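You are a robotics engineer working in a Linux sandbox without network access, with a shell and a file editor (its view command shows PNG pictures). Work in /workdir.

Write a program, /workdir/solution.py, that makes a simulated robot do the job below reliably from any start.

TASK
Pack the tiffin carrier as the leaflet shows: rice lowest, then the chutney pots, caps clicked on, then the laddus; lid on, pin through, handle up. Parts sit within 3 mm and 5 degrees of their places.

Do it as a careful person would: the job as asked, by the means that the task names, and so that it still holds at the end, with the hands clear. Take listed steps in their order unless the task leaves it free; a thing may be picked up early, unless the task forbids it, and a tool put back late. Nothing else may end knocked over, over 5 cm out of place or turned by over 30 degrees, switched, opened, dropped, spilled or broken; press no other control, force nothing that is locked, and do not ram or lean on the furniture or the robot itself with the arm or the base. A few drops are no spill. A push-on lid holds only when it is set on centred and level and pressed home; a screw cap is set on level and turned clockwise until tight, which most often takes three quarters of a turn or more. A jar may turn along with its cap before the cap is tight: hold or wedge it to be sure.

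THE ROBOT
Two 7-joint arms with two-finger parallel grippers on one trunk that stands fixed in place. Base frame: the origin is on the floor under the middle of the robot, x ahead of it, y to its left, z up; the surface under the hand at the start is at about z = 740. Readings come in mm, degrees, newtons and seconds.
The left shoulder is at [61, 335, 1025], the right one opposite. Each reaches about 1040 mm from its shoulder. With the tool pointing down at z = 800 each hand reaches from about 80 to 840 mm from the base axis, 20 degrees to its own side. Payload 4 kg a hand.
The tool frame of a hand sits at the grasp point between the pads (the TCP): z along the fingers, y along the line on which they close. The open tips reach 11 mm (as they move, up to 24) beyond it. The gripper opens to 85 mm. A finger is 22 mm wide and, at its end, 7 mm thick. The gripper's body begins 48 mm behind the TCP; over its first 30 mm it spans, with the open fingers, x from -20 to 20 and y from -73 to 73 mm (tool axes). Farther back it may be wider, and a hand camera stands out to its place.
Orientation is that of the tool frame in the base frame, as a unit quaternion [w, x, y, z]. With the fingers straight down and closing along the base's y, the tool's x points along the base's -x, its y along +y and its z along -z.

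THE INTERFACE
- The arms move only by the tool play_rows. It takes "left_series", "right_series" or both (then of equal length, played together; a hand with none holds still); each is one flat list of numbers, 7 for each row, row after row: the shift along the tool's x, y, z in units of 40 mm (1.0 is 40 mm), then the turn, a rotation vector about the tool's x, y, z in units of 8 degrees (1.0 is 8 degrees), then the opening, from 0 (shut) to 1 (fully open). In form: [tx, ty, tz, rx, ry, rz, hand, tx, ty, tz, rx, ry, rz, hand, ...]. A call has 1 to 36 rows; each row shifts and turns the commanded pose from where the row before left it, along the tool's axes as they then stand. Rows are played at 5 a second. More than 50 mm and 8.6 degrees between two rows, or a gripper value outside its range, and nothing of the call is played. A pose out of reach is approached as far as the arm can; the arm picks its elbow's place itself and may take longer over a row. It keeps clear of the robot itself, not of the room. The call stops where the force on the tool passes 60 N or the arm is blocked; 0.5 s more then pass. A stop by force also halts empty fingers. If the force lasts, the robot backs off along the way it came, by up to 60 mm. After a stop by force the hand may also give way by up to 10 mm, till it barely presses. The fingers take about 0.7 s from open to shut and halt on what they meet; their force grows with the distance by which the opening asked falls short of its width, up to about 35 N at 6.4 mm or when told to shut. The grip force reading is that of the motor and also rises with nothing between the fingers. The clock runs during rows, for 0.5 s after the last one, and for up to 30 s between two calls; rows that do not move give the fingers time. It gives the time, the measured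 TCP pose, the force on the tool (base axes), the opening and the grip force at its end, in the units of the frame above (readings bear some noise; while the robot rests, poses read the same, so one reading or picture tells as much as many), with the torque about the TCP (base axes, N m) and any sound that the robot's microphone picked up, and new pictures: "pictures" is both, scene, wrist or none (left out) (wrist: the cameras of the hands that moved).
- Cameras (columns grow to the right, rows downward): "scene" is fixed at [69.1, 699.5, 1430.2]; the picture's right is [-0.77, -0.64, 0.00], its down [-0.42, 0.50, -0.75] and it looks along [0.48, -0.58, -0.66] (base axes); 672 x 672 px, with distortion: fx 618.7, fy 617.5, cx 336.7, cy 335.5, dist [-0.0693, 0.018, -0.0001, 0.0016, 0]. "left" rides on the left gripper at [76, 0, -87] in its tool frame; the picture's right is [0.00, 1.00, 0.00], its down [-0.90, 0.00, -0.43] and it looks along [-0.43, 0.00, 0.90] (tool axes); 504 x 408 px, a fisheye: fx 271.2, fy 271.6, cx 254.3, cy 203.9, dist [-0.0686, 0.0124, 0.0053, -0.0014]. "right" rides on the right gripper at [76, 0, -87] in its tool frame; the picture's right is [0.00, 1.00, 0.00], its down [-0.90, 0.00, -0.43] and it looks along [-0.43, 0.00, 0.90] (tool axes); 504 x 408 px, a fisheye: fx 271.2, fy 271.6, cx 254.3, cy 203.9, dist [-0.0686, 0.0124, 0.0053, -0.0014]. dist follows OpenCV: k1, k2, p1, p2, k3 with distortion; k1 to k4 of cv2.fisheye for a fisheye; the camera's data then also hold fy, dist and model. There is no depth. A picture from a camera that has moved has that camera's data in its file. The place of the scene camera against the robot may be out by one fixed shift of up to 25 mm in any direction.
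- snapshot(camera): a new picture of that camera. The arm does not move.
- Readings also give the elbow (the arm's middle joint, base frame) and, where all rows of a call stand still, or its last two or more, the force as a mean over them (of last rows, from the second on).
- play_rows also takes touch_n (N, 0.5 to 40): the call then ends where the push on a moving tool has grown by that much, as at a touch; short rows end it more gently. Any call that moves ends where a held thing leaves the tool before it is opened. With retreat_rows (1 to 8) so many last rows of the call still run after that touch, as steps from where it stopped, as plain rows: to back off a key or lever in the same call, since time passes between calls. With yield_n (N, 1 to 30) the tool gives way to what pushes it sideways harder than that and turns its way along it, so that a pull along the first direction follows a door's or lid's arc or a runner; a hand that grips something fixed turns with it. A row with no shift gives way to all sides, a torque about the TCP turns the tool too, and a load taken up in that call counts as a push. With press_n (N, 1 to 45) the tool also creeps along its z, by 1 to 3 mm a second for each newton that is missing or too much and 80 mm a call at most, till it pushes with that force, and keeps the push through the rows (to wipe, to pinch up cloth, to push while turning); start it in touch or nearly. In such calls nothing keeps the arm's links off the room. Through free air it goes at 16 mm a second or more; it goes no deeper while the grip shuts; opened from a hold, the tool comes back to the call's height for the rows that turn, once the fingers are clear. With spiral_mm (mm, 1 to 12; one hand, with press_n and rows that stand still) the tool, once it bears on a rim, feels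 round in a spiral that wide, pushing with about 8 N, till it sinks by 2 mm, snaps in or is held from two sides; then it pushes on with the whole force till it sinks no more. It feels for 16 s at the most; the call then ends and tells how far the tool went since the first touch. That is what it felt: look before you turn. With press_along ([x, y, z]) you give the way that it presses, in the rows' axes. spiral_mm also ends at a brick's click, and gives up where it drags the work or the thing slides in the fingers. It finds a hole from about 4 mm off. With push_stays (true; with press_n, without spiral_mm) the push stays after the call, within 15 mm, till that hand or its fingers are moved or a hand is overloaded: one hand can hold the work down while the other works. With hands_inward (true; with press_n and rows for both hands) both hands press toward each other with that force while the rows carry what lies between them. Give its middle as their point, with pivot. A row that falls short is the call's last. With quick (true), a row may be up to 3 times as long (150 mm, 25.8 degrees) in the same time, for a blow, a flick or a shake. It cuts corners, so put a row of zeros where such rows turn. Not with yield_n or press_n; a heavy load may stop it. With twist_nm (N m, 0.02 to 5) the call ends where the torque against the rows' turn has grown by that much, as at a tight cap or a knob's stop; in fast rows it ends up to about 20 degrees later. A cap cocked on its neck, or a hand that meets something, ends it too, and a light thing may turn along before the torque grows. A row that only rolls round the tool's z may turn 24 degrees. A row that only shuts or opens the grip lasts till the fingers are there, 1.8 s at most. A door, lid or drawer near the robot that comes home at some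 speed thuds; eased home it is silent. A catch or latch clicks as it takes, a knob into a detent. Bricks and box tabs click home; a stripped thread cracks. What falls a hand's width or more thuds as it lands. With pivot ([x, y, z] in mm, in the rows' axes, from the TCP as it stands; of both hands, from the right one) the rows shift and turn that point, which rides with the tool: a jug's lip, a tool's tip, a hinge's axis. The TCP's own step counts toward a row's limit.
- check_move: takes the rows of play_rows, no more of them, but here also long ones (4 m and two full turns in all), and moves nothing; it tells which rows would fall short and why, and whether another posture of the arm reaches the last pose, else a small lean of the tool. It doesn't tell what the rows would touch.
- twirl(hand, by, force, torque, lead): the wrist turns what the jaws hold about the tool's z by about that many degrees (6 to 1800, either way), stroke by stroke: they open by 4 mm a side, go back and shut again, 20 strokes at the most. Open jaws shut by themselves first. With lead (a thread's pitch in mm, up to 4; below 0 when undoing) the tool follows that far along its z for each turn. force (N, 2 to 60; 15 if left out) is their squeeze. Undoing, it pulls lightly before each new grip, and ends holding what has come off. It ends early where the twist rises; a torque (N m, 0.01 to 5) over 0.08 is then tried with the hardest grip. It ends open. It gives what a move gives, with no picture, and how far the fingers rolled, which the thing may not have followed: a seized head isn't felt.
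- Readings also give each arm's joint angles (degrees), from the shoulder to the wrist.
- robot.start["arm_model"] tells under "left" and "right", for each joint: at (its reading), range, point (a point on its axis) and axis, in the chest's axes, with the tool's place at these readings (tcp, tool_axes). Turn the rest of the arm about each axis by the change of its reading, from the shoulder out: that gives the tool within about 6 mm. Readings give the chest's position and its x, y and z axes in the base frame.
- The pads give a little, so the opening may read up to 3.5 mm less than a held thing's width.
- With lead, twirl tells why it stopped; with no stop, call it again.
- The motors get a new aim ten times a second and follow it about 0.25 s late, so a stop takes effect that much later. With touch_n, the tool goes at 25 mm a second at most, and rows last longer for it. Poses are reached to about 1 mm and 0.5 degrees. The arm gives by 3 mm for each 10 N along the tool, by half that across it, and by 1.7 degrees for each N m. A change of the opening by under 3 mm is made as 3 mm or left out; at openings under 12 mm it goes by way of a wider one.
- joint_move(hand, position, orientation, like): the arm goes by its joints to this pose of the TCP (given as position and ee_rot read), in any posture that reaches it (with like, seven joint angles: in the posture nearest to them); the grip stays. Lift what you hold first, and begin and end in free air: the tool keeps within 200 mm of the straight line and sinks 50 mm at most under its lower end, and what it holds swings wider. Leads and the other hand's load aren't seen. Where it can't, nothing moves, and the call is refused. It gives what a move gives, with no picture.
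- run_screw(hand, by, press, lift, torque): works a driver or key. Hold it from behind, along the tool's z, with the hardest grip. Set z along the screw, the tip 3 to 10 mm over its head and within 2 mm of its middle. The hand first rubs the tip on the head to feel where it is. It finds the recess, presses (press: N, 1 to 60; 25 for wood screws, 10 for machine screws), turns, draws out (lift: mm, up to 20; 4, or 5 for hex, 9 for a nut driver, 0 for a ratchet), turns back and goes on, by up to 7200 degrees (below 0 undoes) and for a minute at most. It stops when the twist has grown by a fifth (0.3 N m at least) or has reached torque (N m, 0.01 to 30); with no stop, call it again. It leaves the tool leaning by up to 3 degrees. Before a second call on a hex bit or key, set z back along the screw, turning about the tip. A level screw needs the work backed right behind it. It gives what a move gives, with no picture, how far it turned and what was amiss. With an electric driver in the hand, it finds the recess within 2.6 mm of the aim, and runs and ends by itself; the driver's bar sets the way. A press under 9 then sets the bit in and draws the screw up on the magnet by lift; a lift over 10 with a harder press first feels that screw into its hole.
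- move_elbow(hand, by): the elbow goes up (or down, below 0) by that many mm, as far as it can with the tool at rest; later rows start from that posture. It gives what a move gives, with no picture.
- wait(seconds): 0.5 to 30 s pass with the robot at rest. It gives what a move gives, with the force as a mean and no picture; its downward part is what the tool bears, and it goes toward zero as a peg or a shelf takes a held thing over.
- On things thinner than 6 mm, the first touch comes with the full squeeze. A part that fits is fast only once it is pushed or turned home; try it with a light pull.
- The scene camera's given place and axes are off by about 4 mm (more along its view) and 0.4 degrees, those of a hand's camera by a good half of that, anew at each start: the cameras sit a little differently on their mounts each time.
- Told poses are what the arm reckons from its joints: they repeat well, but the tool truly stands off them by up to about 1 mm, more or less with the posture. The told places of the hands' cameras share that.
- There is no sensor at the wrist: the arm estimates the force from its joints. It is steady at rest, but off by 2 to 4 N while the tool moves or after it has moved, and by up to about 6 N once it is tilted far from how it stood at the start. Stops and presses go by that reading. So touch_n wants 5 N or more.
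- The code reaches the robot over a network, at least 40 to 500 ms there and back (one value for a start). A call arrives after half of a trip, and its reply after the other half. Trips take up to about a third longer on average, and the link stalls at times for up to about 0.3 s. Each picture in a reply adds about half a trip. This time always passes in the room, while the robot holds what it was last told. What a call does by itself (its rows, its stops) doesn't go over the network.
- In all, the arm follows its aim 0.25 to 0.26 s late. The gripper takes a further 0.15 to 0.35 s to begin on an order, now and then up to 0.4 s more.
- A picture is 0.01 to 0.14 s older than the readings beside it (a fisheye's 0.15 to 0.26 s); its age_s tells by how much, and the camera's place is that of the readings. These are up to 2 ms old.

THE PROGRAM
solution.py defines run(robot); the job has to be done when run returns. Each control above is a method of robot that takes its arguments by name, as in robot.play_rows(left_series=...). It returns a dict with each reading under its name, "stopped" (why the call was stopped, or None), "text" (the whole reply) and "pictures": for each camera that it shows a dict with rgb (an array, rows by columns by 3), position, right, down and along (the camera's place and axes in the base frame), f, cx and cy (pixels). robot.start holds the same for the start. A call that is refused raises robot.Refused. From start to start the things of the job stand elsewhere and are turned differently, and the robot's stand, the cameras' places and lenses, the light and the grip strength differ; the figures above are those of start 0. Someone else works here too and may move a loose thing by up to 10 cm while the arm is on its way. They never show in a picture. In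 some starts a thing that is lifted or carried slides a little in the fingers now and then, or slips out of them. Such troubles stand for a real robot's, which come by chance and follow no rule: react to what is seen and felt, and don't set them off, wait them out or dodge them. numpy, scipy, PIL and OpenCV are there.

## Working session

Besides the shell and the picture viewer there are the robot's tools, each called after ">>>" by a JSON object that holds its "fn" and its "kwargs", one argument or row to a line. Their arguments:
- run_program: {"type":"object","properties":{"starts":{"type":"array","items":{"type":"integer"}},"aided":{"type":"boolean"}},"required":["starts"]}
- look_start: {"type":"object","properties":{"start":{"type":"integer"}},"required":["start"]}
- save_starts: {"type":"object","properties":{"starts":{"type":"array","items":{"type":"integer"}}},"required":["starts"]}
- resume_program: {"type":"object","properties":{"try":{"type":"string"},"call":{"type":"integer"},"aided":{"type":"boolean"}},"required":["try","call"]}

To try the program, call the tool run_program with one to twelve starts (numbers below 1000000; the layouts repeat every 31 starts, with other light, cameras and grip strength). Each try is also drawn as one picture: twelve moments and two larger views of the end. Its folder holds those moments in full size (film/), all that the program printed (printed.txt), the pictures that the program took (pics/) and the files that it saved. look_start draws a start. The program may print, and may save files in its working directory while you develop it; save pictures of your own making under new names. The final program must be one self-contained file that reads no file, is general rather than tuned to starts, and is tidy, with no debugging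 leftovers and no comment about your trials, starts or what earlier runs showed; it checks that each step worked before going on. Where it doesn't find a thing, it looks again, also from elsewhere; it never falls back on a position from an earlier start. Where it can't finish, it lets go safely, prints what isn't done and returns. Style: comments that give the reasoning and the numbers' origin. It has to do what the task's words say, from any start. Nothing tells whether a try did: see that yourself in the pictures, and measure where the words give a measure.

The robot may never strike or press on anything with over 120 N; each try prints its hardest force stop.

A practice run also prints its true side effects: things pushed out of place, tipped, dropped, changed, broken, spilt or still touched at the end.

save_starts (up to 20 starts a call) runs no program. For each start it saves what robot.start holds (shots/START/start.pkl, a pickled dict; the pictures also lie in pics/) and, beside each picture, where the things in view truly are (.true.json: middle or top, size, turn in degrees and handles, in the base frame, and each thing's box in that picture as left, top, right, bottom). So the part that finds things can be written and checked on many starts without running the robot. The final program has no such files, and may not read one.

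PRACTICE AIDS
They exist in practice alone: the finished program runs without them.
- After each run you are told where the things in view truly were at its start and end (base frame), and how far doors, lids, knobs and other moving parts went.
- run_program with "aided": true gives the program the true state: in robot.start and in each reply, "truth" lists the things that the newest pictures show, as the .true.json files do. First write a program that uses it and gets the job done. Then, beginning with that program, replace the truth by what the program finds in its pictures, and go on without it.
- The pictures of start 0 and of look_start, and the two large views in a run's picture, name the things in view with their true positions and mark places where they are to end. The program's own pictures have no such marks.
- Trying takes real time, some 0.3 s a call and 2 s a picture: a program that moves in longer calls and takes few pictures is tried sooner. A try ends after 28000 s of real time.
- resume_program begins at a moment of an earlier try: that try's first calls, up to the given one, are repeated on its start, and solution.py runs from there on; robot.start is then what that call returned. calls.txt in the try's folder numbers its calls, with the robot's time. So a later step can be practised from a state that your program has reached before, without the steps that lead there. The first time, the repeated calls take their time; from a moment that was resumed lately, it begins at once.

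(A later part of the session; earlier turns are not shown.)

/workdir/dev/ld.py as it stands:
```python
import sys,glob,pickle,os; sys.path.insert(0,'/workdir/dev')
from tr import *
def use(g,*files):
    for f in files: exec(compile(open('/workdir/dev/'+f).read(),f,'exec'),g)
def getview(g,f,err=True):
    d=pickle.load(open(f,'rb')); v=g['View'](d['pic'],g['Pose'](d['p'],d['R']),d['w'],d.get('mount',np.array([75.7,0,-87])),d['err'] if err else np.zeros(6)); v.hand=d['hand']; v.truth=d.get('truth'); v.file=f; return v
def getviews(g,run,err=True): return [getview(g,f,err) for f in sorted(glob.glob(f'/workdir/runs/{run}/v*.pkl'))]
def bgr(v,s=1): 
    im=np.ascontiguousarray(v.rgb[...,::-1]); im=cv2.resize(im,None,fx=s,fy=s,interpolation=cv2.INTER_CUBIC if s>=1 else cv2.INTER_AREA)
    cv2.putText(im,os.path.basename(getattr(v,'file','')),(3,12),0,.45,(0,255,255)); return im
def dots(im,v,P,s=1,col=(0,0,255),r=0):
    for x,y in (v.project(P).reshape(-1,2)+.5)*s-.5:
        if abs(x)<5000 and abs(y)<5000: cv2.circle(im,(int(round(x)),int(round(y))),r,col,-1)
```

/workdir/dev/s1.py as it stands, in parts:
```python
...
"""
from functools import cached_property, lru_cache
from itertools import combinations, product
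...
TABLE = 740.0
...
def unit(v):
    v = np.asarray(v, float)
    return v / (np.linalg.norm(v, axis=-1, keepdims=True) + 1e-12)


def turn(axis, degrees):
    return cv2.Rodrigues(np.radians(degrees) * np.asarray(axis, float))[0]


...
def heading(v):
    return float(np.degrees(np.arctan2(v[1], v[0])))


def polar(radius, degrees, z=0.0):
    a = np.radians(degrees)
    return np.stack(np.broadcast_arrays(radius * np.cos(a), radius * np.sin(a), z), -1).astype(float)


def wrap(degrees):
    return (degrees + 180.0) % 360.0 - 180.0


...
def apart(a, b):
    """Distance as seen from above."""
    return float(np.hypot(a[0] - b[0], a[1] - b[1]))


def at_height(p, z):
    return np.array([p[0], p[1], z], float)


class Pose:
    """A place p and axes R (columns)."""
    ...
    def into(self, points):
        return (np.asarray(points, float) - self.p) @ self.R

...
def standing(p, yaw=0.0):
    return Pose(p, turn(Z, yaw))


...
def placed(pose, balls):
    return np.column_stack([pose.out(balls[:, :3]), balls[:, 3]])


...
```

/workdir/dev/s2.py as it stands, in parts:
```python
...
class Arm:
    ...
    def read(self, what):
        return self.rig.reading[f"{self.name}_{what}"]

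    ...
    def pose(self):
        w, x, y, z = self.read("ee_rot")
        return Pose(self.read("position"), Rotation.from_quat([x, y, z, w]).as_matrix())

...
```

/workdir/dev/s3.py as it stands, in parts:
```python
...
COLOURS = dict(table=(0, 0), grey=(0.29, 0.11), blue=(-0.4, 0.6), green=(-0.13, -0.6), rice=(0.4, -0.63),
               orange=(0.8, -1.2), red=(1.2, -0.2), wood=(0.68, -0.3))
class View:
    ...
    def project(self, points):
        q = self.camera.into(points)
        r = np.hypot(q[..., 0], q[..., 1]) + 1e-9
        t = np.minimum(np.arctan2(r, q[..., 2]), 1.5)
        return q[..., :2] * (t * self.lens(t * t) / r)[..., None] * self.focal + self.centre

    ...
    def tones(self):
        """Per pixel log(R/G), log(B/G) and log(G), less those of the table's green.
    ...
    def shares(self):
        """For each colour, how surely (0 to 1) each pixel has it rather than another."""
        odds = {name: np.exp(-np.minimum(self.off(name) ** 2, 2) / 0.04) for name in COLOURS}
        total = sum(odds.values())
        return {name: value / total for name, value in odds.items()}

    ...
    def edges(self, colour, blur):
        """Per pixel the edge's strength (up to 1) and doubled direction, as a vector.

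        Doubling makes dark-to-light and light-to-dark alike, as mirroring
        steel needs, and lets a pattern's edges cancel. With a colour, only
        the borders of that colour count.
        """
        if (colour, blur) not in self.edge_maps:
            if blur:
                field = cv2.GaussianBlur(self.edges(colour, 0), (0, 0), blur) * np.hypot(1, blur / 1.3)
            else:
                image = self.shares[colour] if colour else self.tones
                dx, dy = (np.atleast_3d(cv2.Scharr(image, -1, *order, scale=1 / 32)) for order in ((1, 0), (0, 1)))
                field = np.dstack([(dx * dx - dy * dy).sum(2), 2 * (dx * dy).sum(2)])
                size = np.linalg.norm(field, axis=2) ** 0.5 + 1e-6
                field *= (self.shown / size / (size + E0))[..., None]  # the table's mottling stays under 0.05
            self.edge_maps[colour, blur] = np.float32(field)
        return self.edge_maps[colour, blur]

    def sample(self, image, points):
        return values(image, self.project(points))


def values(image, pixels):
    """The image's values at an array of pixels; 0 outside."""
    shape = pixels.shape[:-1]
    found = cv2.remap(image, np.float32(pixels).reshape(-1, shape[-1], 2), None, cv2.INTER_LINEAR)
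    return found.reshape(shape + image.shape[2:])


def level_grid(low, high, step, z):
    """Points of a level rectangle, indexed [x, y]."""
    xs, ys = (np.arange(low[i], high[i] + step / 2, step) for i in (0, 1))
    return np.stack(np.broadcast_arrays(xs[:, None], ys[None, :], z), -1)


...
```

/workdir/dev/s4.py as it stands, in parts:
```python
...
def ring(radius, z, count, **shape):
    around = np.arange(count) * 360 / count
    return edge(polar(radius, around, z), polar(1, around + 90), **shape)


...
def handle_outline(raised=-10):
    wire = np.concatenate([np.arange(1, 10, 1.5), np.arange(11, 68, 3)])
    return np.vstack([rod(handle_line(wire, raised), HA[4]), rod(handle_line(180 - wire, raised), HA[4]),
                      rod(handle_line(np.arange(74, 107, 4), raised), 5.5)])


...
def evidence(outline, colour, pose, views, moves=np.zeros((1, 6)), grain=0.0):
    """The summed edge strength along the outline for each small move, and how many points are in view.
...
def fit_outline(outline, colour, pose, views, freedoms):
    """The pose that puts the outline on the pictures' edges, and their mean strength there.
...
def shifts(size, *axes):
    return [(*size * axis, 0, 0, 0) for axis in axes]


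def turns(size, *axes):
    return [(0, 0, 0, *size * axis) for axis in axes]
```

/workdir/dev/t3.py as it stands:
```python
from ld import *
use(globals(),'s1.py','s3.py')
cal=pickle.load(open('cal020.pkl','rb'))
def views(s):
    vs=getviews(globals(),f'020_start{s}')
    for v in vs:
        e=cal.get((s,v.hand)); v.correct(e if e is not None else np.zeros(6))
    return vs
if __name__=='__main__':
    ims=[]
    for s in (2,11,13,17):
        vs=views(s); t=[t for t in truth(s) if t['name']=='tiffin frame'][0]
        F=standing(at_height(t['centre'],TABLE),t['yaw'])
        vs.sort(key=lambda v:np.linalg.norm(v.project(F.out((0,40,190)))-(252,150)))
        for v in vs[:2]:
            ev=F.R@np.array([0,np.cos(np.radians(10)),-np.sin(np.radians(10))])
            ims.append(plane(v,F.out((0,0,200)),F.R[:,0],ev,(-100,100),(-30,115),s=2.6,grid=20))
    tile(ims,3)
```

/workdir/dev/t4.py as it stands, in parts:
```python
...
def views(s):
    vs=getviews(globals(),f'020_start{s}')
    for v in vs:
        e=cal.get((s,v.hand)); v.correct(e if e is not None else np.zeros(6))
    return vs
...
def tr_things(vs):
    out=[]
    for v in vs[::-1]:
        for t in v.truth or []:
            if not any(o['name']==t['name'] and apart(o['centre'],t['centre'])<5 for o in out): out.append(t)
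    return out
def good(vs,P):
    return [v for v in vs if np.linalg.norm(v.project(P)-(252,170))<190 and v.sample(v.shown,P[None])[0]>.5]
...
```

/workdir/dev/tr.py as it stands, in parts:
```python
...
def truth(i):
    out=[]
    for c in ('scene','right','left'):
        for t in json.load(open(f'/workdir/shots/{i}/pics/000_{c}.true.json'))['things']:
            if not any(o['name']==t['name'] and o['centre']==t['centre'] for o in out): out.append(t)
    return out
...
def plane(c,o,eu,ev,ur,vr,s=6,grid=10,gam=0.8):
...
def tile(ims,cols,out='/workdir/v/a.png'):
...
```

View /workdir/v/a.png

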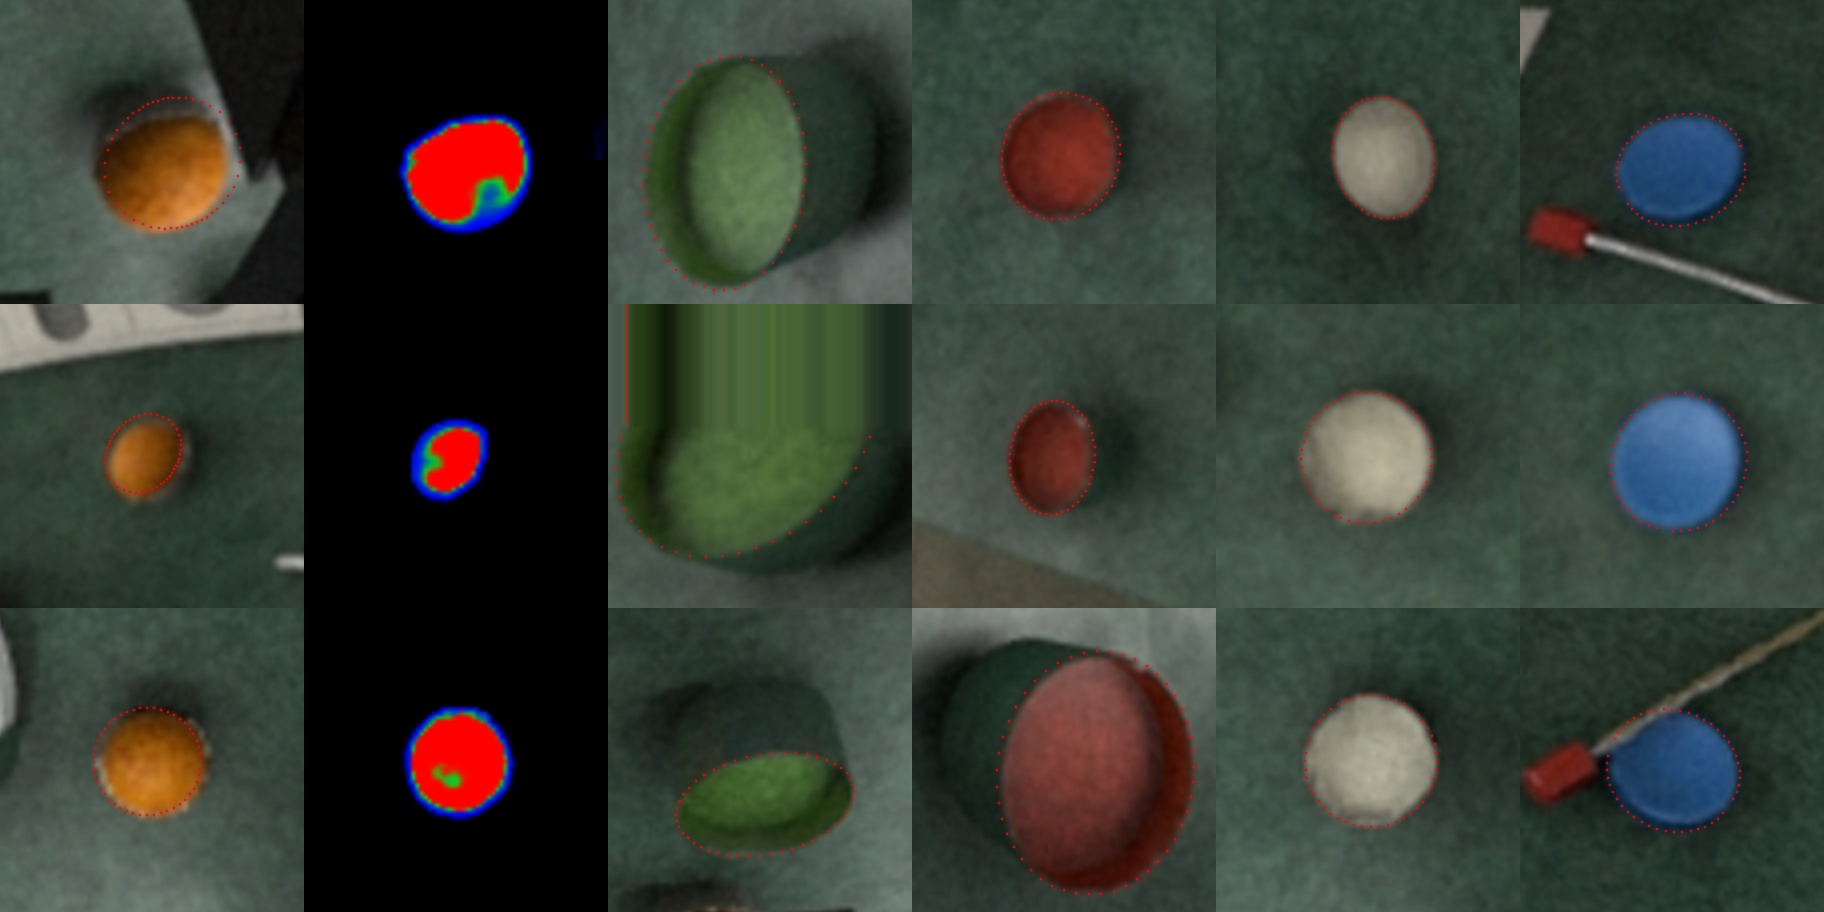

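```bash
cd /workdir/dev && python3 - <<'E'
s=open('s3.py').read()
s=s.replace("""                image = self.shares[colour] if colour else self.tones
""","""                image = self.tones
                if colour:
                    tint = np.float32(COLOURS[colour])
                    image = np.clip(image[..., :2] @ tint / (0.6 * tint @ tint), 0, 1) * 1.5
""")
open('s3.py','w').write(s)
E
cat > t6.py <<'E'
from t4 import *
np.set_printoptions(precision=2,suppress=True,linewidth=150)
D={}
for s in (2,11,13,17,10):
    vs=views(s)
    for t in tr_things(vs):
        P=standing(at_height(t['centre'],TABLE),t['yaw'])
        for hand in('left','right'):
            g=good([v for v in vs if v.hand==hand],P.p)
            if cal.get((s,hand)) is not None and len(g)>=2: D.setdefault(t['name'],[]).append((P,g))
def test(name,o,c,fr=None):
    r=[]
    for P,g in D[name]:
        p,q=fit_outline(o,c,P,g,shifts(4,X,Y)+(fr or []))
        sv=[fit_outline(o,c,P,[v],shifts(5,X,Y)+(fr or [])) for v in g]
        r.append((q,apart(p.p,P.p),np.sqrt(np.mean([apart(a.p,p.p)**2 for a,_ in sv])),np.mean([b for _,b in sv])))
    return np.mean(r,0)
if __name__=='__main__':
  for r,z in product((18.5,19.5,20.5),(17.5,19.5,21.5)): print('laddu',r,z,test('laddu',ring(0,z,48,rounding=r),'orange'))
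  for r,z,w in product((25.5,26.5),(9,11),(7,10)): print('cap',r,z,w,test('blue pot cap',ring(r,z,48,wall=w),'blue'))
  for r,z in product((22,22.5,23),(28,29,30)): print('pot',r,z,test('chutney pot',ring(r,z,48),None))
  for r,z in product((68,69,70),(53,54,55)): print('tier',r,z,test('tiffin tier',ring(r,z,96),None),test('rice tier',ring(r,z,96),None))
  for r,z in product((68,69,70),(4,6,8,10)): print('lid',r,z,test('tiffin lid',ring(r,z,96),None))
  for r,z in product((70,71,72),(4,6,8,10)): print('base',r,z,test('tiffin frame',ring(r,z,96),None))
E
python3 t6.py
```

```text
laddu 18.5 17.5 [0.55 1.92 2.05 0.6 ]
laddu 18.5 19.5 [0.59 1.36 1.44 0.61]
laddu 18.5 21.5 [0.61 0.95 1.02 0.62]
laddu 19.5 17.5 [0.59 2.1  2.09 0.63]
laddu 19.5 19.5 [0.62 1.53 1.55 0.64]
laddu 19.5 21.5 [0.63 1.05 1.1  0.64]
laddu 20.5 17.5 [0.58 2.2  2.15 0.61]
laddu 20.5 19.5 [0.59 1.65 1.59 0.61]
laddu 20.5 21.5 [0.59 1.15 1.22 0.61]
cap 25.5 9 7 [0.39 2.71 3.64 0.42]
cap 25.5 9 10 [0.44 1.88 2.01 0.47]
cap 25.5 11 7 [0.41 2.25 2.64 0.44]
cap 25.5 11 10 [0.46 1.53 1.86 0.48]
cap 26.5 9 7 [0.53 1.13 0.84 0.54]
cap 26.5 9 10 [0.57 1.3  1.14 0.59]
cap 26.5 11 7 [0.55 0.98 1.04 0.57]
cap 26.5 11 10 [0.6  0.98 0.7  0.61]
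pot 22 28 [0.51 0.97 0.68 0.52]
pot 22 29 [0.51 0.98 0.67 0.52]
pot 22 30 [0.51 1.18 0.84 0.52]
pot 22.5 28 [0.52 0.97 0.65 0.52]
pot 22.5 29 [0.52 0.93 0.64 0.52]
pot 22.5 30 [0.52 1.15 0.77 0.52]
pot 23 28 [0.51 0.97 0.71 0.52]
pot 23 29 [0.51 0.95 0.64 0.52]
pot 23 30 [0.51 1.1  0.77 0.51]
tier 68 53 [0.43 2.41 1.77 0.46] [0.52 2.15 1.87 0.53]
tier 68 54 [0.44 2.21 1.69 0.47] [0.51 2.27 1.99 0.52]
tier 68 55 [0.44 1.78 1.92 0.48] [0.51 2.13 1.96 0.52]
tier 69 53 [0.49 1.26 0.75 0.5 ] [0.5  0.94 1.11 0.51]
tier 69 54 [0.5  0.92 0.7  0.51] [0.49 0.85 1.14 0.51]
tier 69 55 [0.5  0.91 0.93 0.52] [0.49 1.05 1.13 0.5 ]
tier 70 53 [0.5  1.12 0.78 0.52] [0.46 0.83 1.16 0.48]
tier 70 54 [0.49 1.   0.67 0.5 ] [0.46 0.66 1.07 0.47]
tier 70 55 [0.47 1.   0.82 0.49] [0.44 0.76 1.31 0.46]
lid 68 4 [0.37 0.66 1.41 0.4 ]
lid 68 6 [0.42 1.05 1.03 0.43]
lid 68 8 [0.44 1.59 1.14 0.47]
lid 68 10 [0.44 2.25 1.68 0.49]
lid 69 4 [0.46 0.76 1.14 0.48]
lid 69 6 [0.5  0.54 0.6  0.5 ]
lid 69 8 [0.51 1.12 0.78 0.52]
lid 69 10 [0.48 1.7  1.44 0.51]
lid 70 4 [0.49 1.07 1.18 0.52]
lid 70 6 [0.51 0.6  0.55 0.52]
lid 70 8 [0.49 0.69 0.65 0.5 ]
lid 70 10 [0.45 1.24 1.37 0.47]
base 70 4 [0.34 1.64 2.32 0.36]
base 70 6 [0.35 1.96 2.04 0.37]
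base 70 8 [0.36 1.9  1.64 0.38]
base 70 10 [0.38 1.99 1.55 0.4 ]
base 71 4 [0.38 1.49 1.35 0.39]
base 71 6 [0.41 1.   0.58 0.41]
base 71 8 [0.43 0.91 0.59 0.43]
base 71 10 [0.43 1.39 1.1  0.44]
base 72 4 [0.42 1.68 1.24 0.44]
base 72 6 [0.44 1.13 0.7  0.44]
base 72 8 [0.44 0.86 0.56 0.44]
base 72 10 [0.42 1.26 0.96 0.43]
```

```bash
cd /workdir/dev && cat > t7.py <<'E'
from t6 import *
import t4
G=t4.__dict__
for r,z in product((19,19.5,20),(21.5,22.5,23.5,24.5)): print('laddu',r,z,test('laddu',ring(0,z,48,rounding=r),'orange'))
for r,z,w in product((26.5,27),(10,11),(10,11)): print('cap',r,z,w,test('blue pot cap',ring(r,z,48,wall=w),'blue'))
# handle shape
from scipy.optimize import minimize
FR=[(fit_outline(np.vstack([ring(71.7,7.5,96),handle_outline()]),None,P,g,shifts(3,X,Y)+turns(4,Z))[0],g) for P,g in D['tiffin frame']]
for it in range(3):
    def f(x):
        G['HA'][:]=[x[0],x[1],x[2]/30,x[3],x[4]/2]; o=handle_outline(x[5])
        t=np.sum([(lambda a,b:(a[0],b))(*evidence(o,None,p,g)) for p,g in FR],0); return -t[0]/t[1]
    x0=np.array([79,99,21,200,4.4,-10.]) if it==0 else r.x
    r=minimize(f,x0,method='Nelder-Mead',options=dict(initial_simplex=np.vstack([x0,x0+np.eye(6)]),xatol=.05,fatol=1e-4)); print(r.x,r.fun); f(r.x)
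    FR=[(fit_outline(np.vstack([ring(71.7,7.5,96),handle_outline(r.x[5])]),None,p,g,shifts(3,X,Y)+turns(4,Z))[0],g) for p,g in FR]
for (p,g),(P,_) in zip(FR,D['tiffin frame']):
    a=fit_outline(ring(71.7,7.5,96),None,p,g,shifts(3,X,Y))[0]; b=fit_outline(handle_outline(r.x[5]),None,p,g,shifts(3,X,Y)+turns(3,Z))[0]
    print(g[0].hand,len(g),P.into(p.p),round(wrap(p.yaw-P.yaw),2),'ring',P.into(a.p)[:2],'handle',P.into(b.p)[:2],round(wrap(b.yaw-P.yaw),2))
E
python3 t7.py
```

```text
laddu 19 21.5 [0.63 0.99 1.02 0.64]
laddu 19 22.5 [0.63 0.95 1.01 0.64]
laddu 19 23.5 [0.62 1.08 1.05 0.64]
laddu 19 24.5 [0.61 1.36 1.21 0.64]
laddu 19.5 21.5 [0.63 1.05 1.1  0.64]
laddu 19.5 22.5 [0.63 0.96 0.99 0.64]
laddu 19.5 23.5 [0.62 1.06 1.01 0.64]
laddu 19.5 24.5 [0.61 1.3  1.18 0.64]
laddu 20 21.5 [0.62 1.13 1.16 0.63]
laddu 20 22.5 [0.62 0.98 0.98 0.63]
laddu 20 23.5 [0.61 0.99 1.01 0.62]
laddu 20 24.5 [0.6  1.23 1.18 0.62]
cap 26.5 10 10 [0.59 1.1  0.82 0.6 ]
cap 26.5 10 11 [0.59 1.15 0.99 0.61]
cap 26.5 11 10 [0.6  0.98 0.7  0.61]
cap 26.5 11 11 [0.61 1.04 0.73 0.62]
cap 27 10 10 [0.63 1.1  0.83 0.64]
cap 27 10 11 [0.63 1.16 0.98 0.65]
cap 27 11 10 [0.64 0.99 0.66 0.65]
cap 27 11 11 [0.64 1.03 0.71 0.65]
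[ 79.16  99.51  21.52 200.44   3.65 -10.1 ] -0.47331663575918625
[ 79.12  99.59  21.41 200.49   3.58 -10.05] -0.47569763287949896
[ 79.1   99.73  21.36 200.61   3.56 -10.12] -0.47604239026862544
left 3 [-0.05  1.01  0.  ] -0.03 ring [-0.05  1.01] handle [-0.12  0.85] -0.27
right 3 [ 1.63 -0.98  0.  ] 1.51 ring [ 1.52 -0.4 ] handle [ 1.73 -1.22] 1.41
left 4 [-0.27  0.85  0.  ] 0.01 ring [-0.15  0.37] handle [-0.27  1.32] 0.09
right 3 [1.34 0.47 0.  ] 0.44 ring [0.75 0.32] handle [1.68 0.55] 0.85
left 3 [-0.24 -0.57  0.  ] 0.54 ring [-0.32 -0.73] handle [-0.08 -0.49] 0.7
right 3 [-1.16  1.01  0.  ] -1.43 ring [-1.16  1.01] handle [-1.16  1.01] -1.43
left 4 [-0.53  0.63  0.  ] -0.11 ring [-0.09  0.4 ] handle [-0.74  0.74] -0.27
right 3 [0.82 0.42 0.  ] 0.86 ring [0.82 0.42] handle [0.97 0.21] 0.94
right 5 [ 0.34 -0.46  0.  ] 0.54 ring [ 0.28 -0.52] handle [ 0.34 -0.35] 0.54
```

```bash
cd /workdir/dev
cat > t8.py <<'E'
from t4 import *
ims=[]
for s in (2,11,13,17,10,22):
    vs=views(s); vs=[vs[i] for i in (0,1,2,3,8,9,10,11,12,13)]
    g=level_grid((0,-1000),(1150,750),3,TABLE)
    W=[];T=[];P=[]
    for v in vs:
        w=v.sample(v.shown,g)*np.clip(-unit(g-v.camera.p)[...,2]-.45,0,1)
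        W.append(w);T.append(v.sample(v.shares['table'],g)); P.append(v.sample(v.shares['grey']*(v.tones[...,2]>.5),g))
    W,T,P=map(np.array,(W,T,P))
    m=lambda A:(W*A).sum(0)/(W.sum(0)+1e-3)
    im=np.dstack([m(P),m(T),np.where(W>0,T,0).max(0)])
    ims.append(np.uint8(255*im[::-1,::-1]))
tile(ims,3)
E
python3 t8.py
```

```text
(no output)
```

View /workdir/v/a.png

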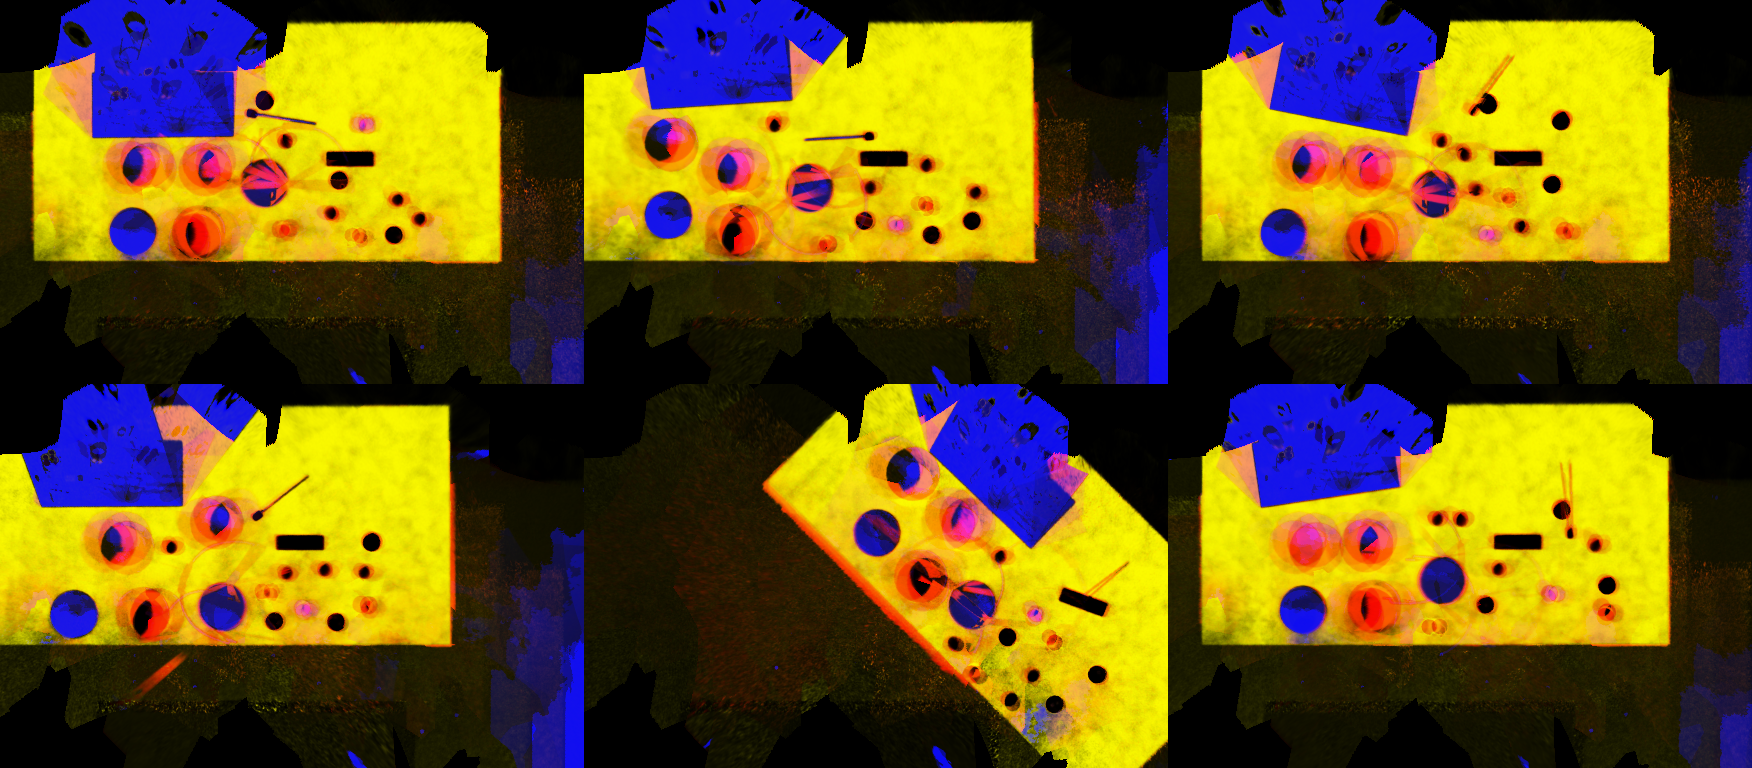

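```bash
cd /workdir/dev && python3 - <<'E'
s=open('s3.py').read()
s=s.replace("(size + E0)","(size + 0.2)")
s+='''# ---------------------------------------------------------------- outlines

def edge(points, tangents, rounding=0.0, wall=0.0):
    """An outline's rows: point, tangent, radius of the rounding about it, height of a wall under it."""
    return np.column_stack([points, tangents, np.full((len(points), 2), (rounding, wall))])


def ring(radius, z, count, **shape):
    around = np.arange(count) * 360 / count
    return edge(polar(radius, around, z), polar(1, around + 90), **shape)


def rod(points, radius):
    along = unit(np.gradient(points, axis=0))
    return np.vstack([edge(points, along, radius), edge(points, -along, radius)])


'''
t=open('s4.py').read()
s+=t[t.index('def contour'):]
open('s3.py','w').write(s)
E
cat > s4.py <<'E'


# ------------------------------------------------------------------ things
# All sizes were measured on the things, in pictures and by the fingers' opening.

FLOOR, PITCH = 2.6, 50.0   # the lowest tier's foot stands this high, each next one by PITCH higher
TIER_FLOOR = 6.4           # a tier's floor over its foot
FRAME_TOP, HOLE_Z, HINGE_Z, UPRIGHT_X = 207.0, 188.5, 200.5, 73.0
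HANDLE_REACH, FOLDED, RAISED = 99.7, -10.0, 90.0
PIN_TIP, PIN_HEAD, PIN_SLOPE = 195.5, 8.3, 1.55  # tip from the head's middle, head's radius, slope as it lies


def handle_line(degrees, raised):
    """Points of the handle's arch in frame axes, the handle raised from level by an angle."""
    x, y, _ = polar(1, np.asarray(degrees, float)).T
    return np.outer(79 * x, X) + np.outer(HANDLE_REACH * y ** 0.71, turn(X, raised) @ Y) + HINGE_Z * Z


def handle_outline(raised):
    wire = np.concatenate([np.arange(1, 10, 1.5), np.arange(11, 68, 3)])
    return np.vstack([rod(handle_line(wire, raised), 1.9), rod(handle_line(180 - wire, raised), 1.9),
                      rod(handle_line(np.arange(74, 107, 4), raised), 5.5)])


def pin_outline():
    """The pin's origin is the middle of its head, its x towards the tip."""
    ends = [ring(PIN_HEAD - 0.5, x, 24)[:, (2, 0, 1, 5, 3, 4, 6, 7)] for x in (-12.5, 12.5)]
    return np.vstack([rod(np.outer(np.linspace(-10, 10, 10), X), PIN_HEAD),
                      rod(np.outer(np.linspace(18, PIN_TIP - 4, 36), X), 2.4), *ends])


# `colour` fills the outline; `border` is the colour whose border the outline follows (None: any edge).
Kind = namedtuple("Kind", "count radius height outline colour border")
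KINDS = {
    "frame": Kind(1, 71, 8, ring(71.7, 7.5, 96), None, None),
    "rice tier": Kind(1, 69, 55, ring(69.5, 54, 96), "rice", None),
    "lid": Kind(1, 69, 30, ring(69.6, 6.5, 96), None, None),
    "tier": Kind(2, 69, 55, ring(69.5, 54, 96), None, None),
    "laddu": Kind(4, 20.5, 40, ring(0, 22.3, 48, rounding=19.3), "orange", "orange"),
    "cap": Kind(3, 26.5, 11, ring(27, 11, 48, wall=10), "blue", "blue"),
    "red pot": Kind(1, 23, 30, ring(22.5, 29, 48), "red", "red"),
    "green pot": Kind(1, 23, 30, ring(22.5, 29, 48), "green", "green"),
    "white pot": Kind(1, 23, 30, ring(22.5, 29, 48), "grey", None),
    "pin": Kind(1, PIN_HEAD, PIN_HEAD, pin_outline(), "red", None),
}
SURE = 0.25  # mean edge strength: a true outline has 0.4 to 0.65, a chance one under 0.2


class Thing:
    """A loose thing; its pose is that of the middle of its foot."""

    def __init__(self, name, pose):
        self.name, self.kind, self.pose = name, KINDS[name], pose
        self.outline, self.strength = self.kind.outline, 0.0

    def fit(self, views, freedoms):
        """Moves the thing to where the views show it. Returns whether they do."""
        pose, self.strength = fit_outline(self.outline, self.kind.border, self.pose, views, freedoms)
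        if self.strength > SURE:
            self.pose = pose
        return self.strength > SURE

    def refit(self, views, by):
        return self.fit(views, shifts(by, X, Y))

    def locate(self, views):
        """Finds the whole pose from a rough place."""
        return self.refit(views, 8)

    def posts(self):
        return np.array([(*self.pose.p[:2], self.pose.p[2] + self.kind.height, self.kind.radius)])

    def best_of(self, poses, views):
        self.pose = max(poses, key=lambda pose: evidence(self.outline, None, pose, views, grain=2)[0][0])


class Frame(Thing):
    """The carrier's frame with what is stacked in it: up to three tiers, then the lid."""

    def __init__(self, name, pose, stacked=0):
        super().__init__(name, pose)
        self.stack(stacked)

    def stack(self, stacked, raised=FOLDED):
        self.stacked, self.raised = stacked, raised
        top = KINDS[("frame", "tier", "tier", "tier", "lid")[stacked]]
        foot = FLOOR + PITCH * (stacked - 1) if stacked else 0
        self.rim, self.top = top.outline + np.eye(8)[2] * foot, foot + top.height
        heights = np.linspace(max(self.top, 100), FRAME_TOP - 5, 8)
        sides = [edge(np.outer(heights, Z) + (x * UPRIGHT_X, y * 9.7, 0), np.tile(s * Z, (8, 1)), 1.6)
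                 for x, y, s in product((-1, 1), repeat=3)]
        self.outline = np.vstack([self.rim, handle_outline(raised), *sides])

    def refit(self, views, by):
        return self.fit(views, shifts(by, X, Y) + turns(0.8 * by, Z))

    def locate(self, views):
        middle = fit_outline(self.rim, None, self.pose, views, shifts(8, X, Y))[0].p
        self.best_of([standing(middle, yaw) for yaw in range(0, 360, 3)], views)
        return self.refit(views, 4)

    def posts(self):
        """The top tier is an open ring, so the fingers may go into it."""
        arch = handle_line(np.arange(1, 180, 2.5), self.raised)
        thick = np.where(np.abs(arch[:, :1]) < 28, 5.5, 2)
        rows = [np.hstack([arch + thick * Z, thick]),
                [(x * UPRIGHT_X, y, FRAME_TOP, 1.6) for x in (-1, 1) for y in np.linspace(-9.5, 9.5, 7)],
                [(*point, 1.2) for point in polar(68, np.arange(0, 360, 3), self.rim[0, 2] + 1)]]
        if self.stacked == 4:
            rows.append([(0, 0, self.top, 14), (0, 0, self.top - 18, 62)])
        return placed(self.pose, np.vstack(rows))


class Pin(Thing):
    """The locking pin, which may lie flat or with one end up on something."""

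    @staticmethod
    def lying(p, yaw, slope=PIN_SLOPE, z=PIN_HEAD):
        return Pose(at_height(p, TABLE + z), turn(Z, yaw) @ turn(Y, slope))

    @property
    def is_flat(self):
        return np.all(self.pose.out([0 * X, PIN_TIP * X])[:, 2] - TABLE < (PIN_HEAD + 3, 7))

    def refit(self, views, by):
        return self.fit(views, shifts(by, X, Y) + turns(0.5 * by, Z))

    def locate(self, views):
        slopes = (PIN_SLOPE, -3, -8, -13)
        self.best_of([self.lying(self.pose.p, yaw, s) for yaw in range(0, 360, 2) for s in slopes], views)
        across = self.pose.R[:, 1]
        if not (self.fit(views, shifts(6, X, Y, Z) + turns(3, Z, across)) and self.refit(views, 3)):
            return False
        if self.is_flat:
            self.pose = self.lying(self.pose.p, self.pose.yaw)
        return self.refit(views, 3)

    def posts(self):
        line = self.pose.out(np.outer(np.arange(-6, PIN_TIP, 6), X))
        thick = np.where(np.arange(len(line))[:, None] < 3, PIN_HEAD + 1, 3)
        return np.hstack([line + thick * Z, thick])


class TableMap:
    """The table seen from above, put together from several views."""

    STEP = 3.0

    def __init__(self, views):
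        self.views = views
        self.grid = level_grid((0, -1100), (1150, 800), self.STEP, TABLE)
        self.bare = self.share("table", 0)

    def share(self, colour, z):
        """How surely each spot of a level has the colour. Slanting views count less, those past 63 degrees not."""
        total = weights = 0
        for v in self.views:
            points = self.grid + z * Z
            pixels = v.project(points)
            weight = values(v.shown, pixels) * np.maximum(unit(v.camera.p - points)[..., 2] - 0.45, 0)
            total, weights = total + weight * values(v.shares[colour], pixels), weights + weight
        return np.float32(total / (weights + 1e-3))

    def disc(self, outer, inner=-1.0):
        far = np.hypot(*np.mgrid[-outer:outer + 1:self.STEP, -outer:outer + 1:self.STEP])
        return np.float32((far <= outer) & (far > inner))

    def mean(self, image, outer, inner=-1.0):
        kernel = self.disc(self.STEP * round(outer / self.STEP), inner)
        return cv2.filter2D(image, -1, kernel / kernel.sum())

    def spots(self, thing):
        """Places where a patch of the thing's size and colour lies within bare table, best first."""
        kind = thing.kind
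        z = PIN_HEAD if thing.name == "pin" else thing.outline[0, 2]
        bare = self.share("table", z)
        inside = self.share(kind.colour, z) if kind.colour else 1 - bare
        match = self.mean(inside, 0.85 * kind.radius) * self.mean(bare, kind.radius + 12, kind.radius + 3) ** 2
        peaks = (match > 0.12) & (match == cv2.dilate(match, np.ones((11, 11))))
        return [(self.grid[peaks][i], match[peaks][i]) for i in np.argsort(-match[peaks])[:kind.count + 6]]

    def patch(self, image, least_width):
        """The cells of the largest patch that is at least this wide."""
        mask = cv2.morphologyEx(np.uint8(image > 0.6), cv2.MORPH_OPEN, np.uint8(self.disc(least_width / 2)))
        mask[cv2.dilate(np.uint8(self.bare > 0.8), np.ones((101, 101))) == 0] = 0  # far from the table
        count, labels, stats, _ = cv2.connectedComponentsWithStats(mask)
        return np.float32(self.grid[labels == 1 + stats[1:, 4].argmax()][:, :2]) if count > 1 else None

    def fixtures(self):
        """Posts for the pin's wooden rest and for the leaflet."""
        posts = [np.zeros((0, 4))]
        wood = self.patch(self.share("wood", 8) + self.share("orange", 8) + self.share("red", 8), 30)
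        if wood is not None:
            middle, sides, angle = cv2.minAreaRect(wood)
            rest = standing((*middle, TABLE), angle + 90 * (sides[1] > sides[0]))
            posts.append(placed(rest, np.array([(x, y, 25 if abs(x) > 45 else 9, 9)
                                                for x in range(-64, 65, 8) for y in (-14, 0, 14)])))
        paper = self.patch(cv2.morphologyEx(self.share("grey", 0) - 3 * self.bare, cv2.MORPH_CLOSE, np.ones((5, 5))), 60)
        if paper is not None:
            # Its foot is the long side that faces the robot; the sheet rises from there at 61 degrees.
            corners = cv2.approxPolyDP(cv2.convexHull(paper), 6, True)[:, 0]
            a, b = min(zip(corners, np.roll(corners, 1, 0)),
                       key=lambda side: np.linalg.norm(side[0] + side[1]) / 2 - min(apart(*side), 350))
            leaflet = standing((*(a + b) / 2, TABLE), heading(b - a) + 90)
            half = apart(a, b) / 2
            posts.append(placed(leaflet, np.array([(x, y, min(1.8 * x + 8, 275), 9) for x in range(6, 170, 12)
                                                   for y in np.linspace(-half, half, 36)])))
        return np.vstack(posts)


def find_things(table, wanted, stacked):
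    """The wanted things (names with their counts) that the map's views show."""
    found = []
    for name in KINDS:
        make = {"frame": partial(Frame, stacked=stacked), "pin": Pin}.get(name, Thing)
        candidates = []
        for p, match in table.spots(make(name, standing(Z))) if wanted[name] else ():
            thing = make(name, standing(p))
            # The pin alone may lie over another thing, but its head can't be the red pot.
            if all(apart(p, other.pose.p) > other.kind.radius + thing.kind.radius - 10 for other in found) \
                    and thing.locate(table.views):
                candidates.append((thing.strength * match ** 0.5, thing))
        for _, thing in sorted(candidates, key=lambda c: -c[0]):
            same = [other for other in found if other.name == name]
            if len(same) < wanted[name] and all(apart(thing.pose.p, o.pose.p) > 30 for o in same):
                found.append(thing)
    return found
E
sed -i 's/^from functools import cached_property, lru_cache/from collections import Counter, namedtuple\nfrom functools import cached_property, lru_cache, partial/' s1.py
cat > t9.py <<'E'
from ld import *
use(globals(),'s1.py','s3.py','s4.py')
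import time
np.set_printoptions(precision=1,suppress=True,linewidth=170)
NAME={'frame':'tiffin frame','tier':'tiffin tier','lid':'tiffin lid','cap':'blue pot cap','pin':'locking pin','red pot':'chutney pot','green pot':'chutney pot','white pot':'chutney pot'}
def tr_things(vs):
    out=[]
    for v in vs[::-1]:
        for t in v.truth or []:
            if not any(o['name']==t['name'] and apart(o['centre'],t['centre'])<5 for o in out): out.append(t)
    return out
def err(th,T):
    c=th.pose.out((91.5,0,0)) if th.name=='pin' else th.pose.p
    t=min((t for t in T if t['name']==NAME.get(th.name,th.name)),key=lambda t:apart(t['centre'],c),default=None)
    if t is None: return 'notruth'
    s=f"{apart(t['centre'],c):.1f}"
    if th.name=='frame': s+=f"/{wrap(th.pose.yaw-t['yaw']):.1f}d"
    if th.name=='pin': s+=f"/{wrap(th.pose.yaw+180-t['yaw']):.1f}d z{th.pose.p[2]-TABLE:.1f},{th.pose.out((195,0,0))[2]-TABLE:.1f} dz{c[2]-t['centre'][2]:.1f}"
    return s
def drawmap(m,things,fix):
    im=np.uint8(np.dstack([m.bare*160]*3)); P=lambda p:(int((p[1]+1100)/3),int(p[0]/3))
    for x,y,z,r in np.vstack([fix]+[t.posts() for t in things]): cv2.circle(im,P((x,y)),int(r/3),(255,int(min(255,z-740)),0),1)
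    return np.ascontiguousarray(im[::-1,::-1])
if __name__=='__main__':
  ims=[]
  for s in (2,11,13,17,10,22):
    vs=getviews(globals(),f'020_start{s}'); T=tr_things(vs); vs=[vs[i] for i in (0,1,2,3,8,9,10,11,12,13)]; t0=time.time()
    m=TableMap(vs); th=find_things(m,{k:v.count for k,v in KINDS.items()},0); fix=m.fixtures()
    print(s,len(th),f'{time.time()-t0:.1f}s',' '.join(f"{t.name}:{t.strength:.2f}:{err(t,T)}" for t in th))
    ims.append(drawmap(m,th,fix))
  tile(ims,3)
E
python3 t9.py
```

```text
2 16 18.2s frame:0.27:2.0/0.3d rice tier:0.40:3.0 lid:0.36:2.9 tier:0.34:2.8 tier:0.32:2.3 laddu:0.65:3.9 laddu:0.60:2.9 laddu:0.56:3.9 laddu:0.55:3.0 cap:0.57:2.6 cap:0.53:2.7 cap:0.47:3.6 red pot:0.47:1.3 green pot:0.47:1.3 white pot:0.47:3.8 pin:0.32:4.5/-0.6d z8.3,3.0 dz-0.2
11 16 14.6s frame:0.30:0.7/0.1d rice tier:0.46:2.4 lid:0.50:2.8 tier:0.45:2.7 tier:0.42:4.6 laddu:0.60:2.3 laddu:0.51:4.1 laddu:0.50:3.5 laddu:0.49:2.9 cap:0.49:4.3 cap:0.48:3.9 cap:0.44:1.1 red pot:0.55:2.4 green pot:0.48:3.2 white pot:0.31:2.5 pin:0.38:2.8/0.5d z9.8,8.5 dz3.2
13 16 12.9s frame:0.30:1.4/-0.1d rice tier:0.45:1.4 lid:0.51:1.8 tier:0.49:0.8 tier:0.45:0.6 laddu:0.57:1.6 laddu:0.58:1.4 laddu:0.57:1.8 laddu:0.51:1.8 cap:0.59:2.0 cap:0.58:2.5 cap:0.53:2.6 red pot:0.55:3.1 green pot:0.44:2.3 white pot:0.38:0.4 pin:0.38:1.7/0.9d z13.3,11.7 dz-1.4
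17 16 17.3s frame:0.33:3.1/-0.7d rice tier:0.42:2.2 lid:0.48:3.1 tier:0.41:1.7 tier:0.41:1.8 laddu:0.61:2.5 laddu:0.55:2.2 laddu:0.53:2.7 laddu:0.52:2.2 cap:0.51:0.1 cap:0.55:2.9 cap:0.55:1.7 red pot:0.53:3.9 green pot:0.51:2.1 white pot:0.40:2.7 pin:0.30:1.0/0.2d z8.3,3.0 dz-0.2
10 15 11.1s frame:0.35:1.9/0.4d rice tier:0.40:2.3 lid:0.42:1.4 tier:0.40:3.3 tier:0.41:2.5 laddu:0.67:0.9 laddu:0.66:2.6 laddu:0.57:2.0 laddu:0.59:0.6 cap:0.66:2.0 cap:0.66:1.5 cap:0.68:1.9 red pot:0.61:1.7 green pot:0.60:2.2 white pot:0.52:2.8
22 16 15.9s frame:0.38:1.0/-0.6d rice tier:0.45:2.5 lid:0.46:1.2 tier:0.44:2.5 tier:0.37:3.1 laddu:0.62:1.2 laddu:0.64:0.8 laddu:0.61:1.3 laddu:0.58:2.8 cap:0.58:3.0 cap:0.60:1.8 cap:0.49:1.7 red pot:0.59:2.2 green pot:0.62:1.3 white pot:0.46:2.6 pin:0.36:1.4/0.2d z12.4,32.5 dz4.9
```

View /workdir/v/a.png

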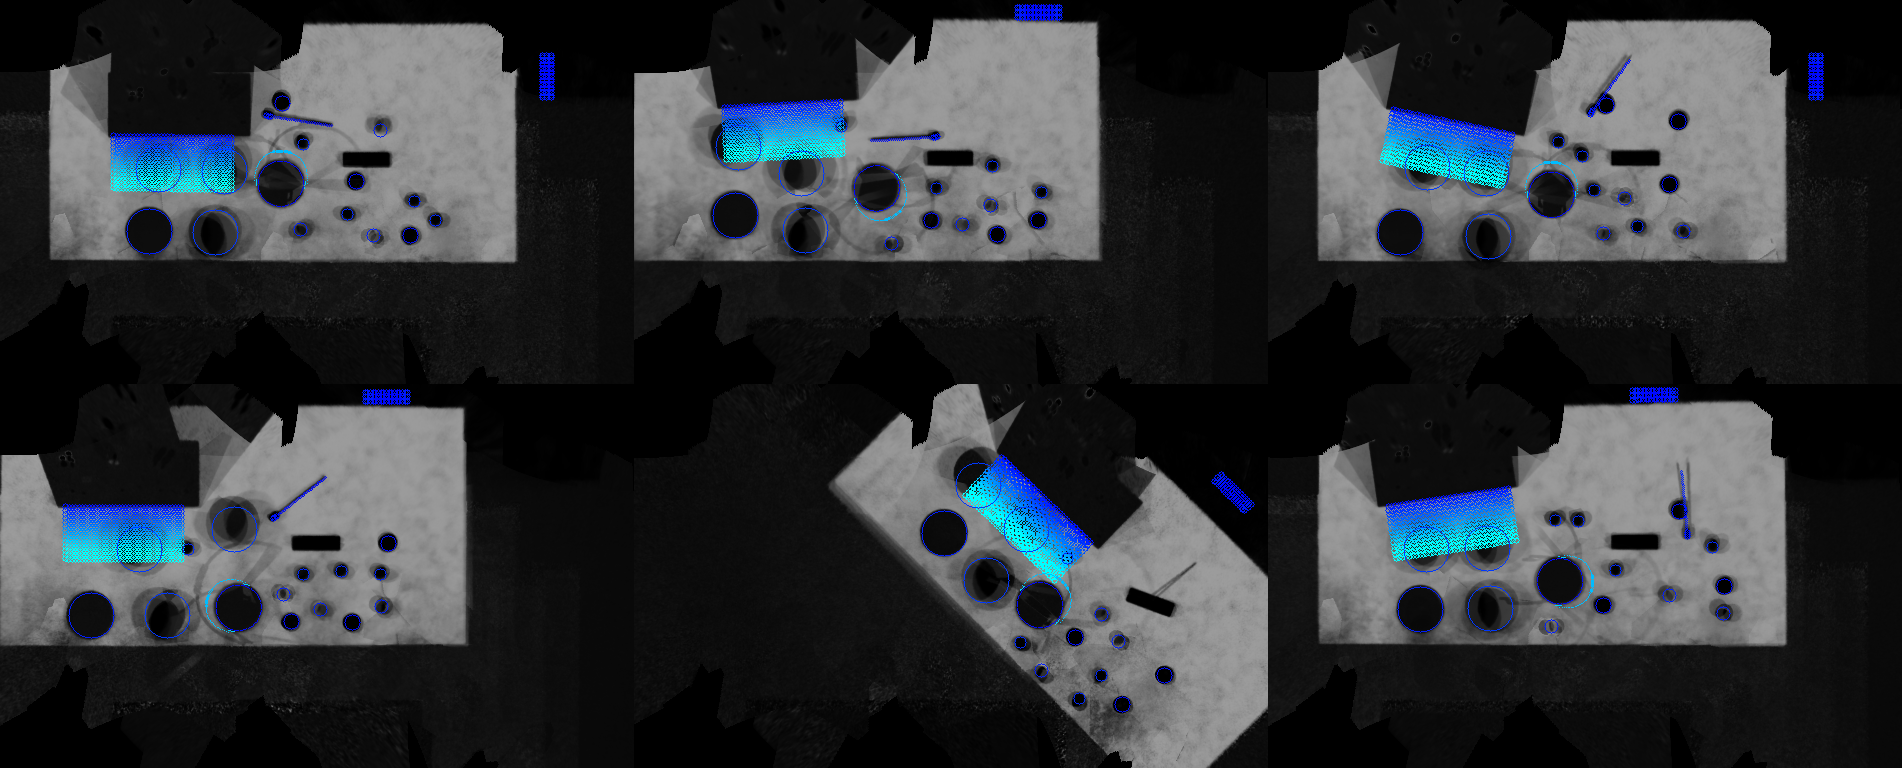

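```bash
cd /workdir/dev && cat > t10.py <<'E'
from ld import *
use(globals(),'s1.py','s3.py','s4.py')
for i in range(31):
    t=[t for t in truth(i) if t['name']=='locking pin']
    if t and (t[0]['centre'][2]>747 or t[0]['tilt']>8 or 1): print(i,t[0]['centre'],t[0]['yaw'],t[0]['tilt'],t[0]['foot_top_z'],end=' | ')
    if i%3==2: print()
ims=[]
for run,c in(('020_start10',(489,-730,750)),('009_start25',(400,-720,750))):
    vs=getviews(globals(),run); c=np.array(c,float)
    vs=[v for v in vs if v.sample(v.shown,c[None])[0]>.5]; vs.sort(key=lambda v:np.linalg.norm(v.project(c)-(252,200)))
    for v in vs[:3]: ims.append(plane(v,c,-Y,X,(-150,150),(-110,110),s=1.8,grid=50))
tile(ims,3)
E
python3 t10.py
```

```text
0 [832.0, -250.0, 746.0] 166.0 95 [734.0, 758.0] | 1 [747.0, -317.0, 746.0] 42.0 95 [734.0, 758.0] | 2 [794.0, -95.0, 746.0] 82.0 5 [734.0, 758.0] | 
3 [551.0, -411.0, 746.0] -107.0 95 [734.0, 758.0] | 4 [807.0, -122.0, 746.0] -153.0 95 [734.0, 758.0] | 5 [730.0, -303.0, 746.0] -87.0 95 [734.0, 758.0] | 
6 [763.0, -231.0, 746.0] 75.0 95 [734.0, 758.0] | 7 [573.0, -391.0, 746.0] 173.0 95 [734.0, 758.0] | 8 [447.0, -207.0, 746.0] 91.0 95 [734.0, 758.0] | 
9 [833.0, -163.0, 746.0] -105.0 95 [734.0, 758.0] | 10 [552.0, -804.0, 750.0] 129.0 6 [733.0, 767.0] | 11 [735.0, -15.0, 746.0] -87.0 95 [734.0, 758.0] | 
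12 [637.0, -272.0, 746.0] -17.0 95 [734.0, 758.0] | 13 [887.0, -222.0, 754.0] 143.0 108 [743.0, 765.0] | 14 [507.0, -190.0, 746.0] -92.0 131 [731.0, 761.0] | 
15 [690.0, -314.0, 751.0] 103.0 0 [742.0, 759.0] | 16 [780.0, 13.0, 746.0] 55.0 95 [734.0, 758.0] | 17 [809.0, -94.0, 746.0] 128.0 95 [734.0, 758.0] | 
18 [733.0, -251.0, 751.0] -173.0 0 [742.0, 759.0] | 19 [540.0, -266.0, 746.0] 20.0 5 [734.0, 758.0] | 20 [627.0, -12.0, 746.0] -5.0 95 [734.0, 758.0] | 
21 [864.0, 5.0, 746.0] 141.0 95 [734.0, 758.0] | 22 [789.0, -448.0, 757.0] -175.0 6 [739.0, 774.0] | 23 [773.0, -197.0, 746.0] -135.0 49 [731.0, 761.0] | 
24 [837.0, -192.0, 746.0] -128.0 95 [734.0, 758.0] | 25 [366.0, -698.0, 762.0] -128.0 0 [753.0, 770.0] | 26 [850.0, -175.0, 746.0] 113.0 95 [734.0, 758.0] | 
27 [760.0, -141.0, 746.0] -84.0 5 [734.0, 758.0] | 28 [743.0, -381.0, 746.0] 176.0 95 [734.0, 758.0] | 29 [752.0, -198.0, 746.0] -129.0 95 [734.0, 758.0] | 
30 [881.0, -195.0, 746.0] 96.0 95 [734.0, 758.0] | 
```

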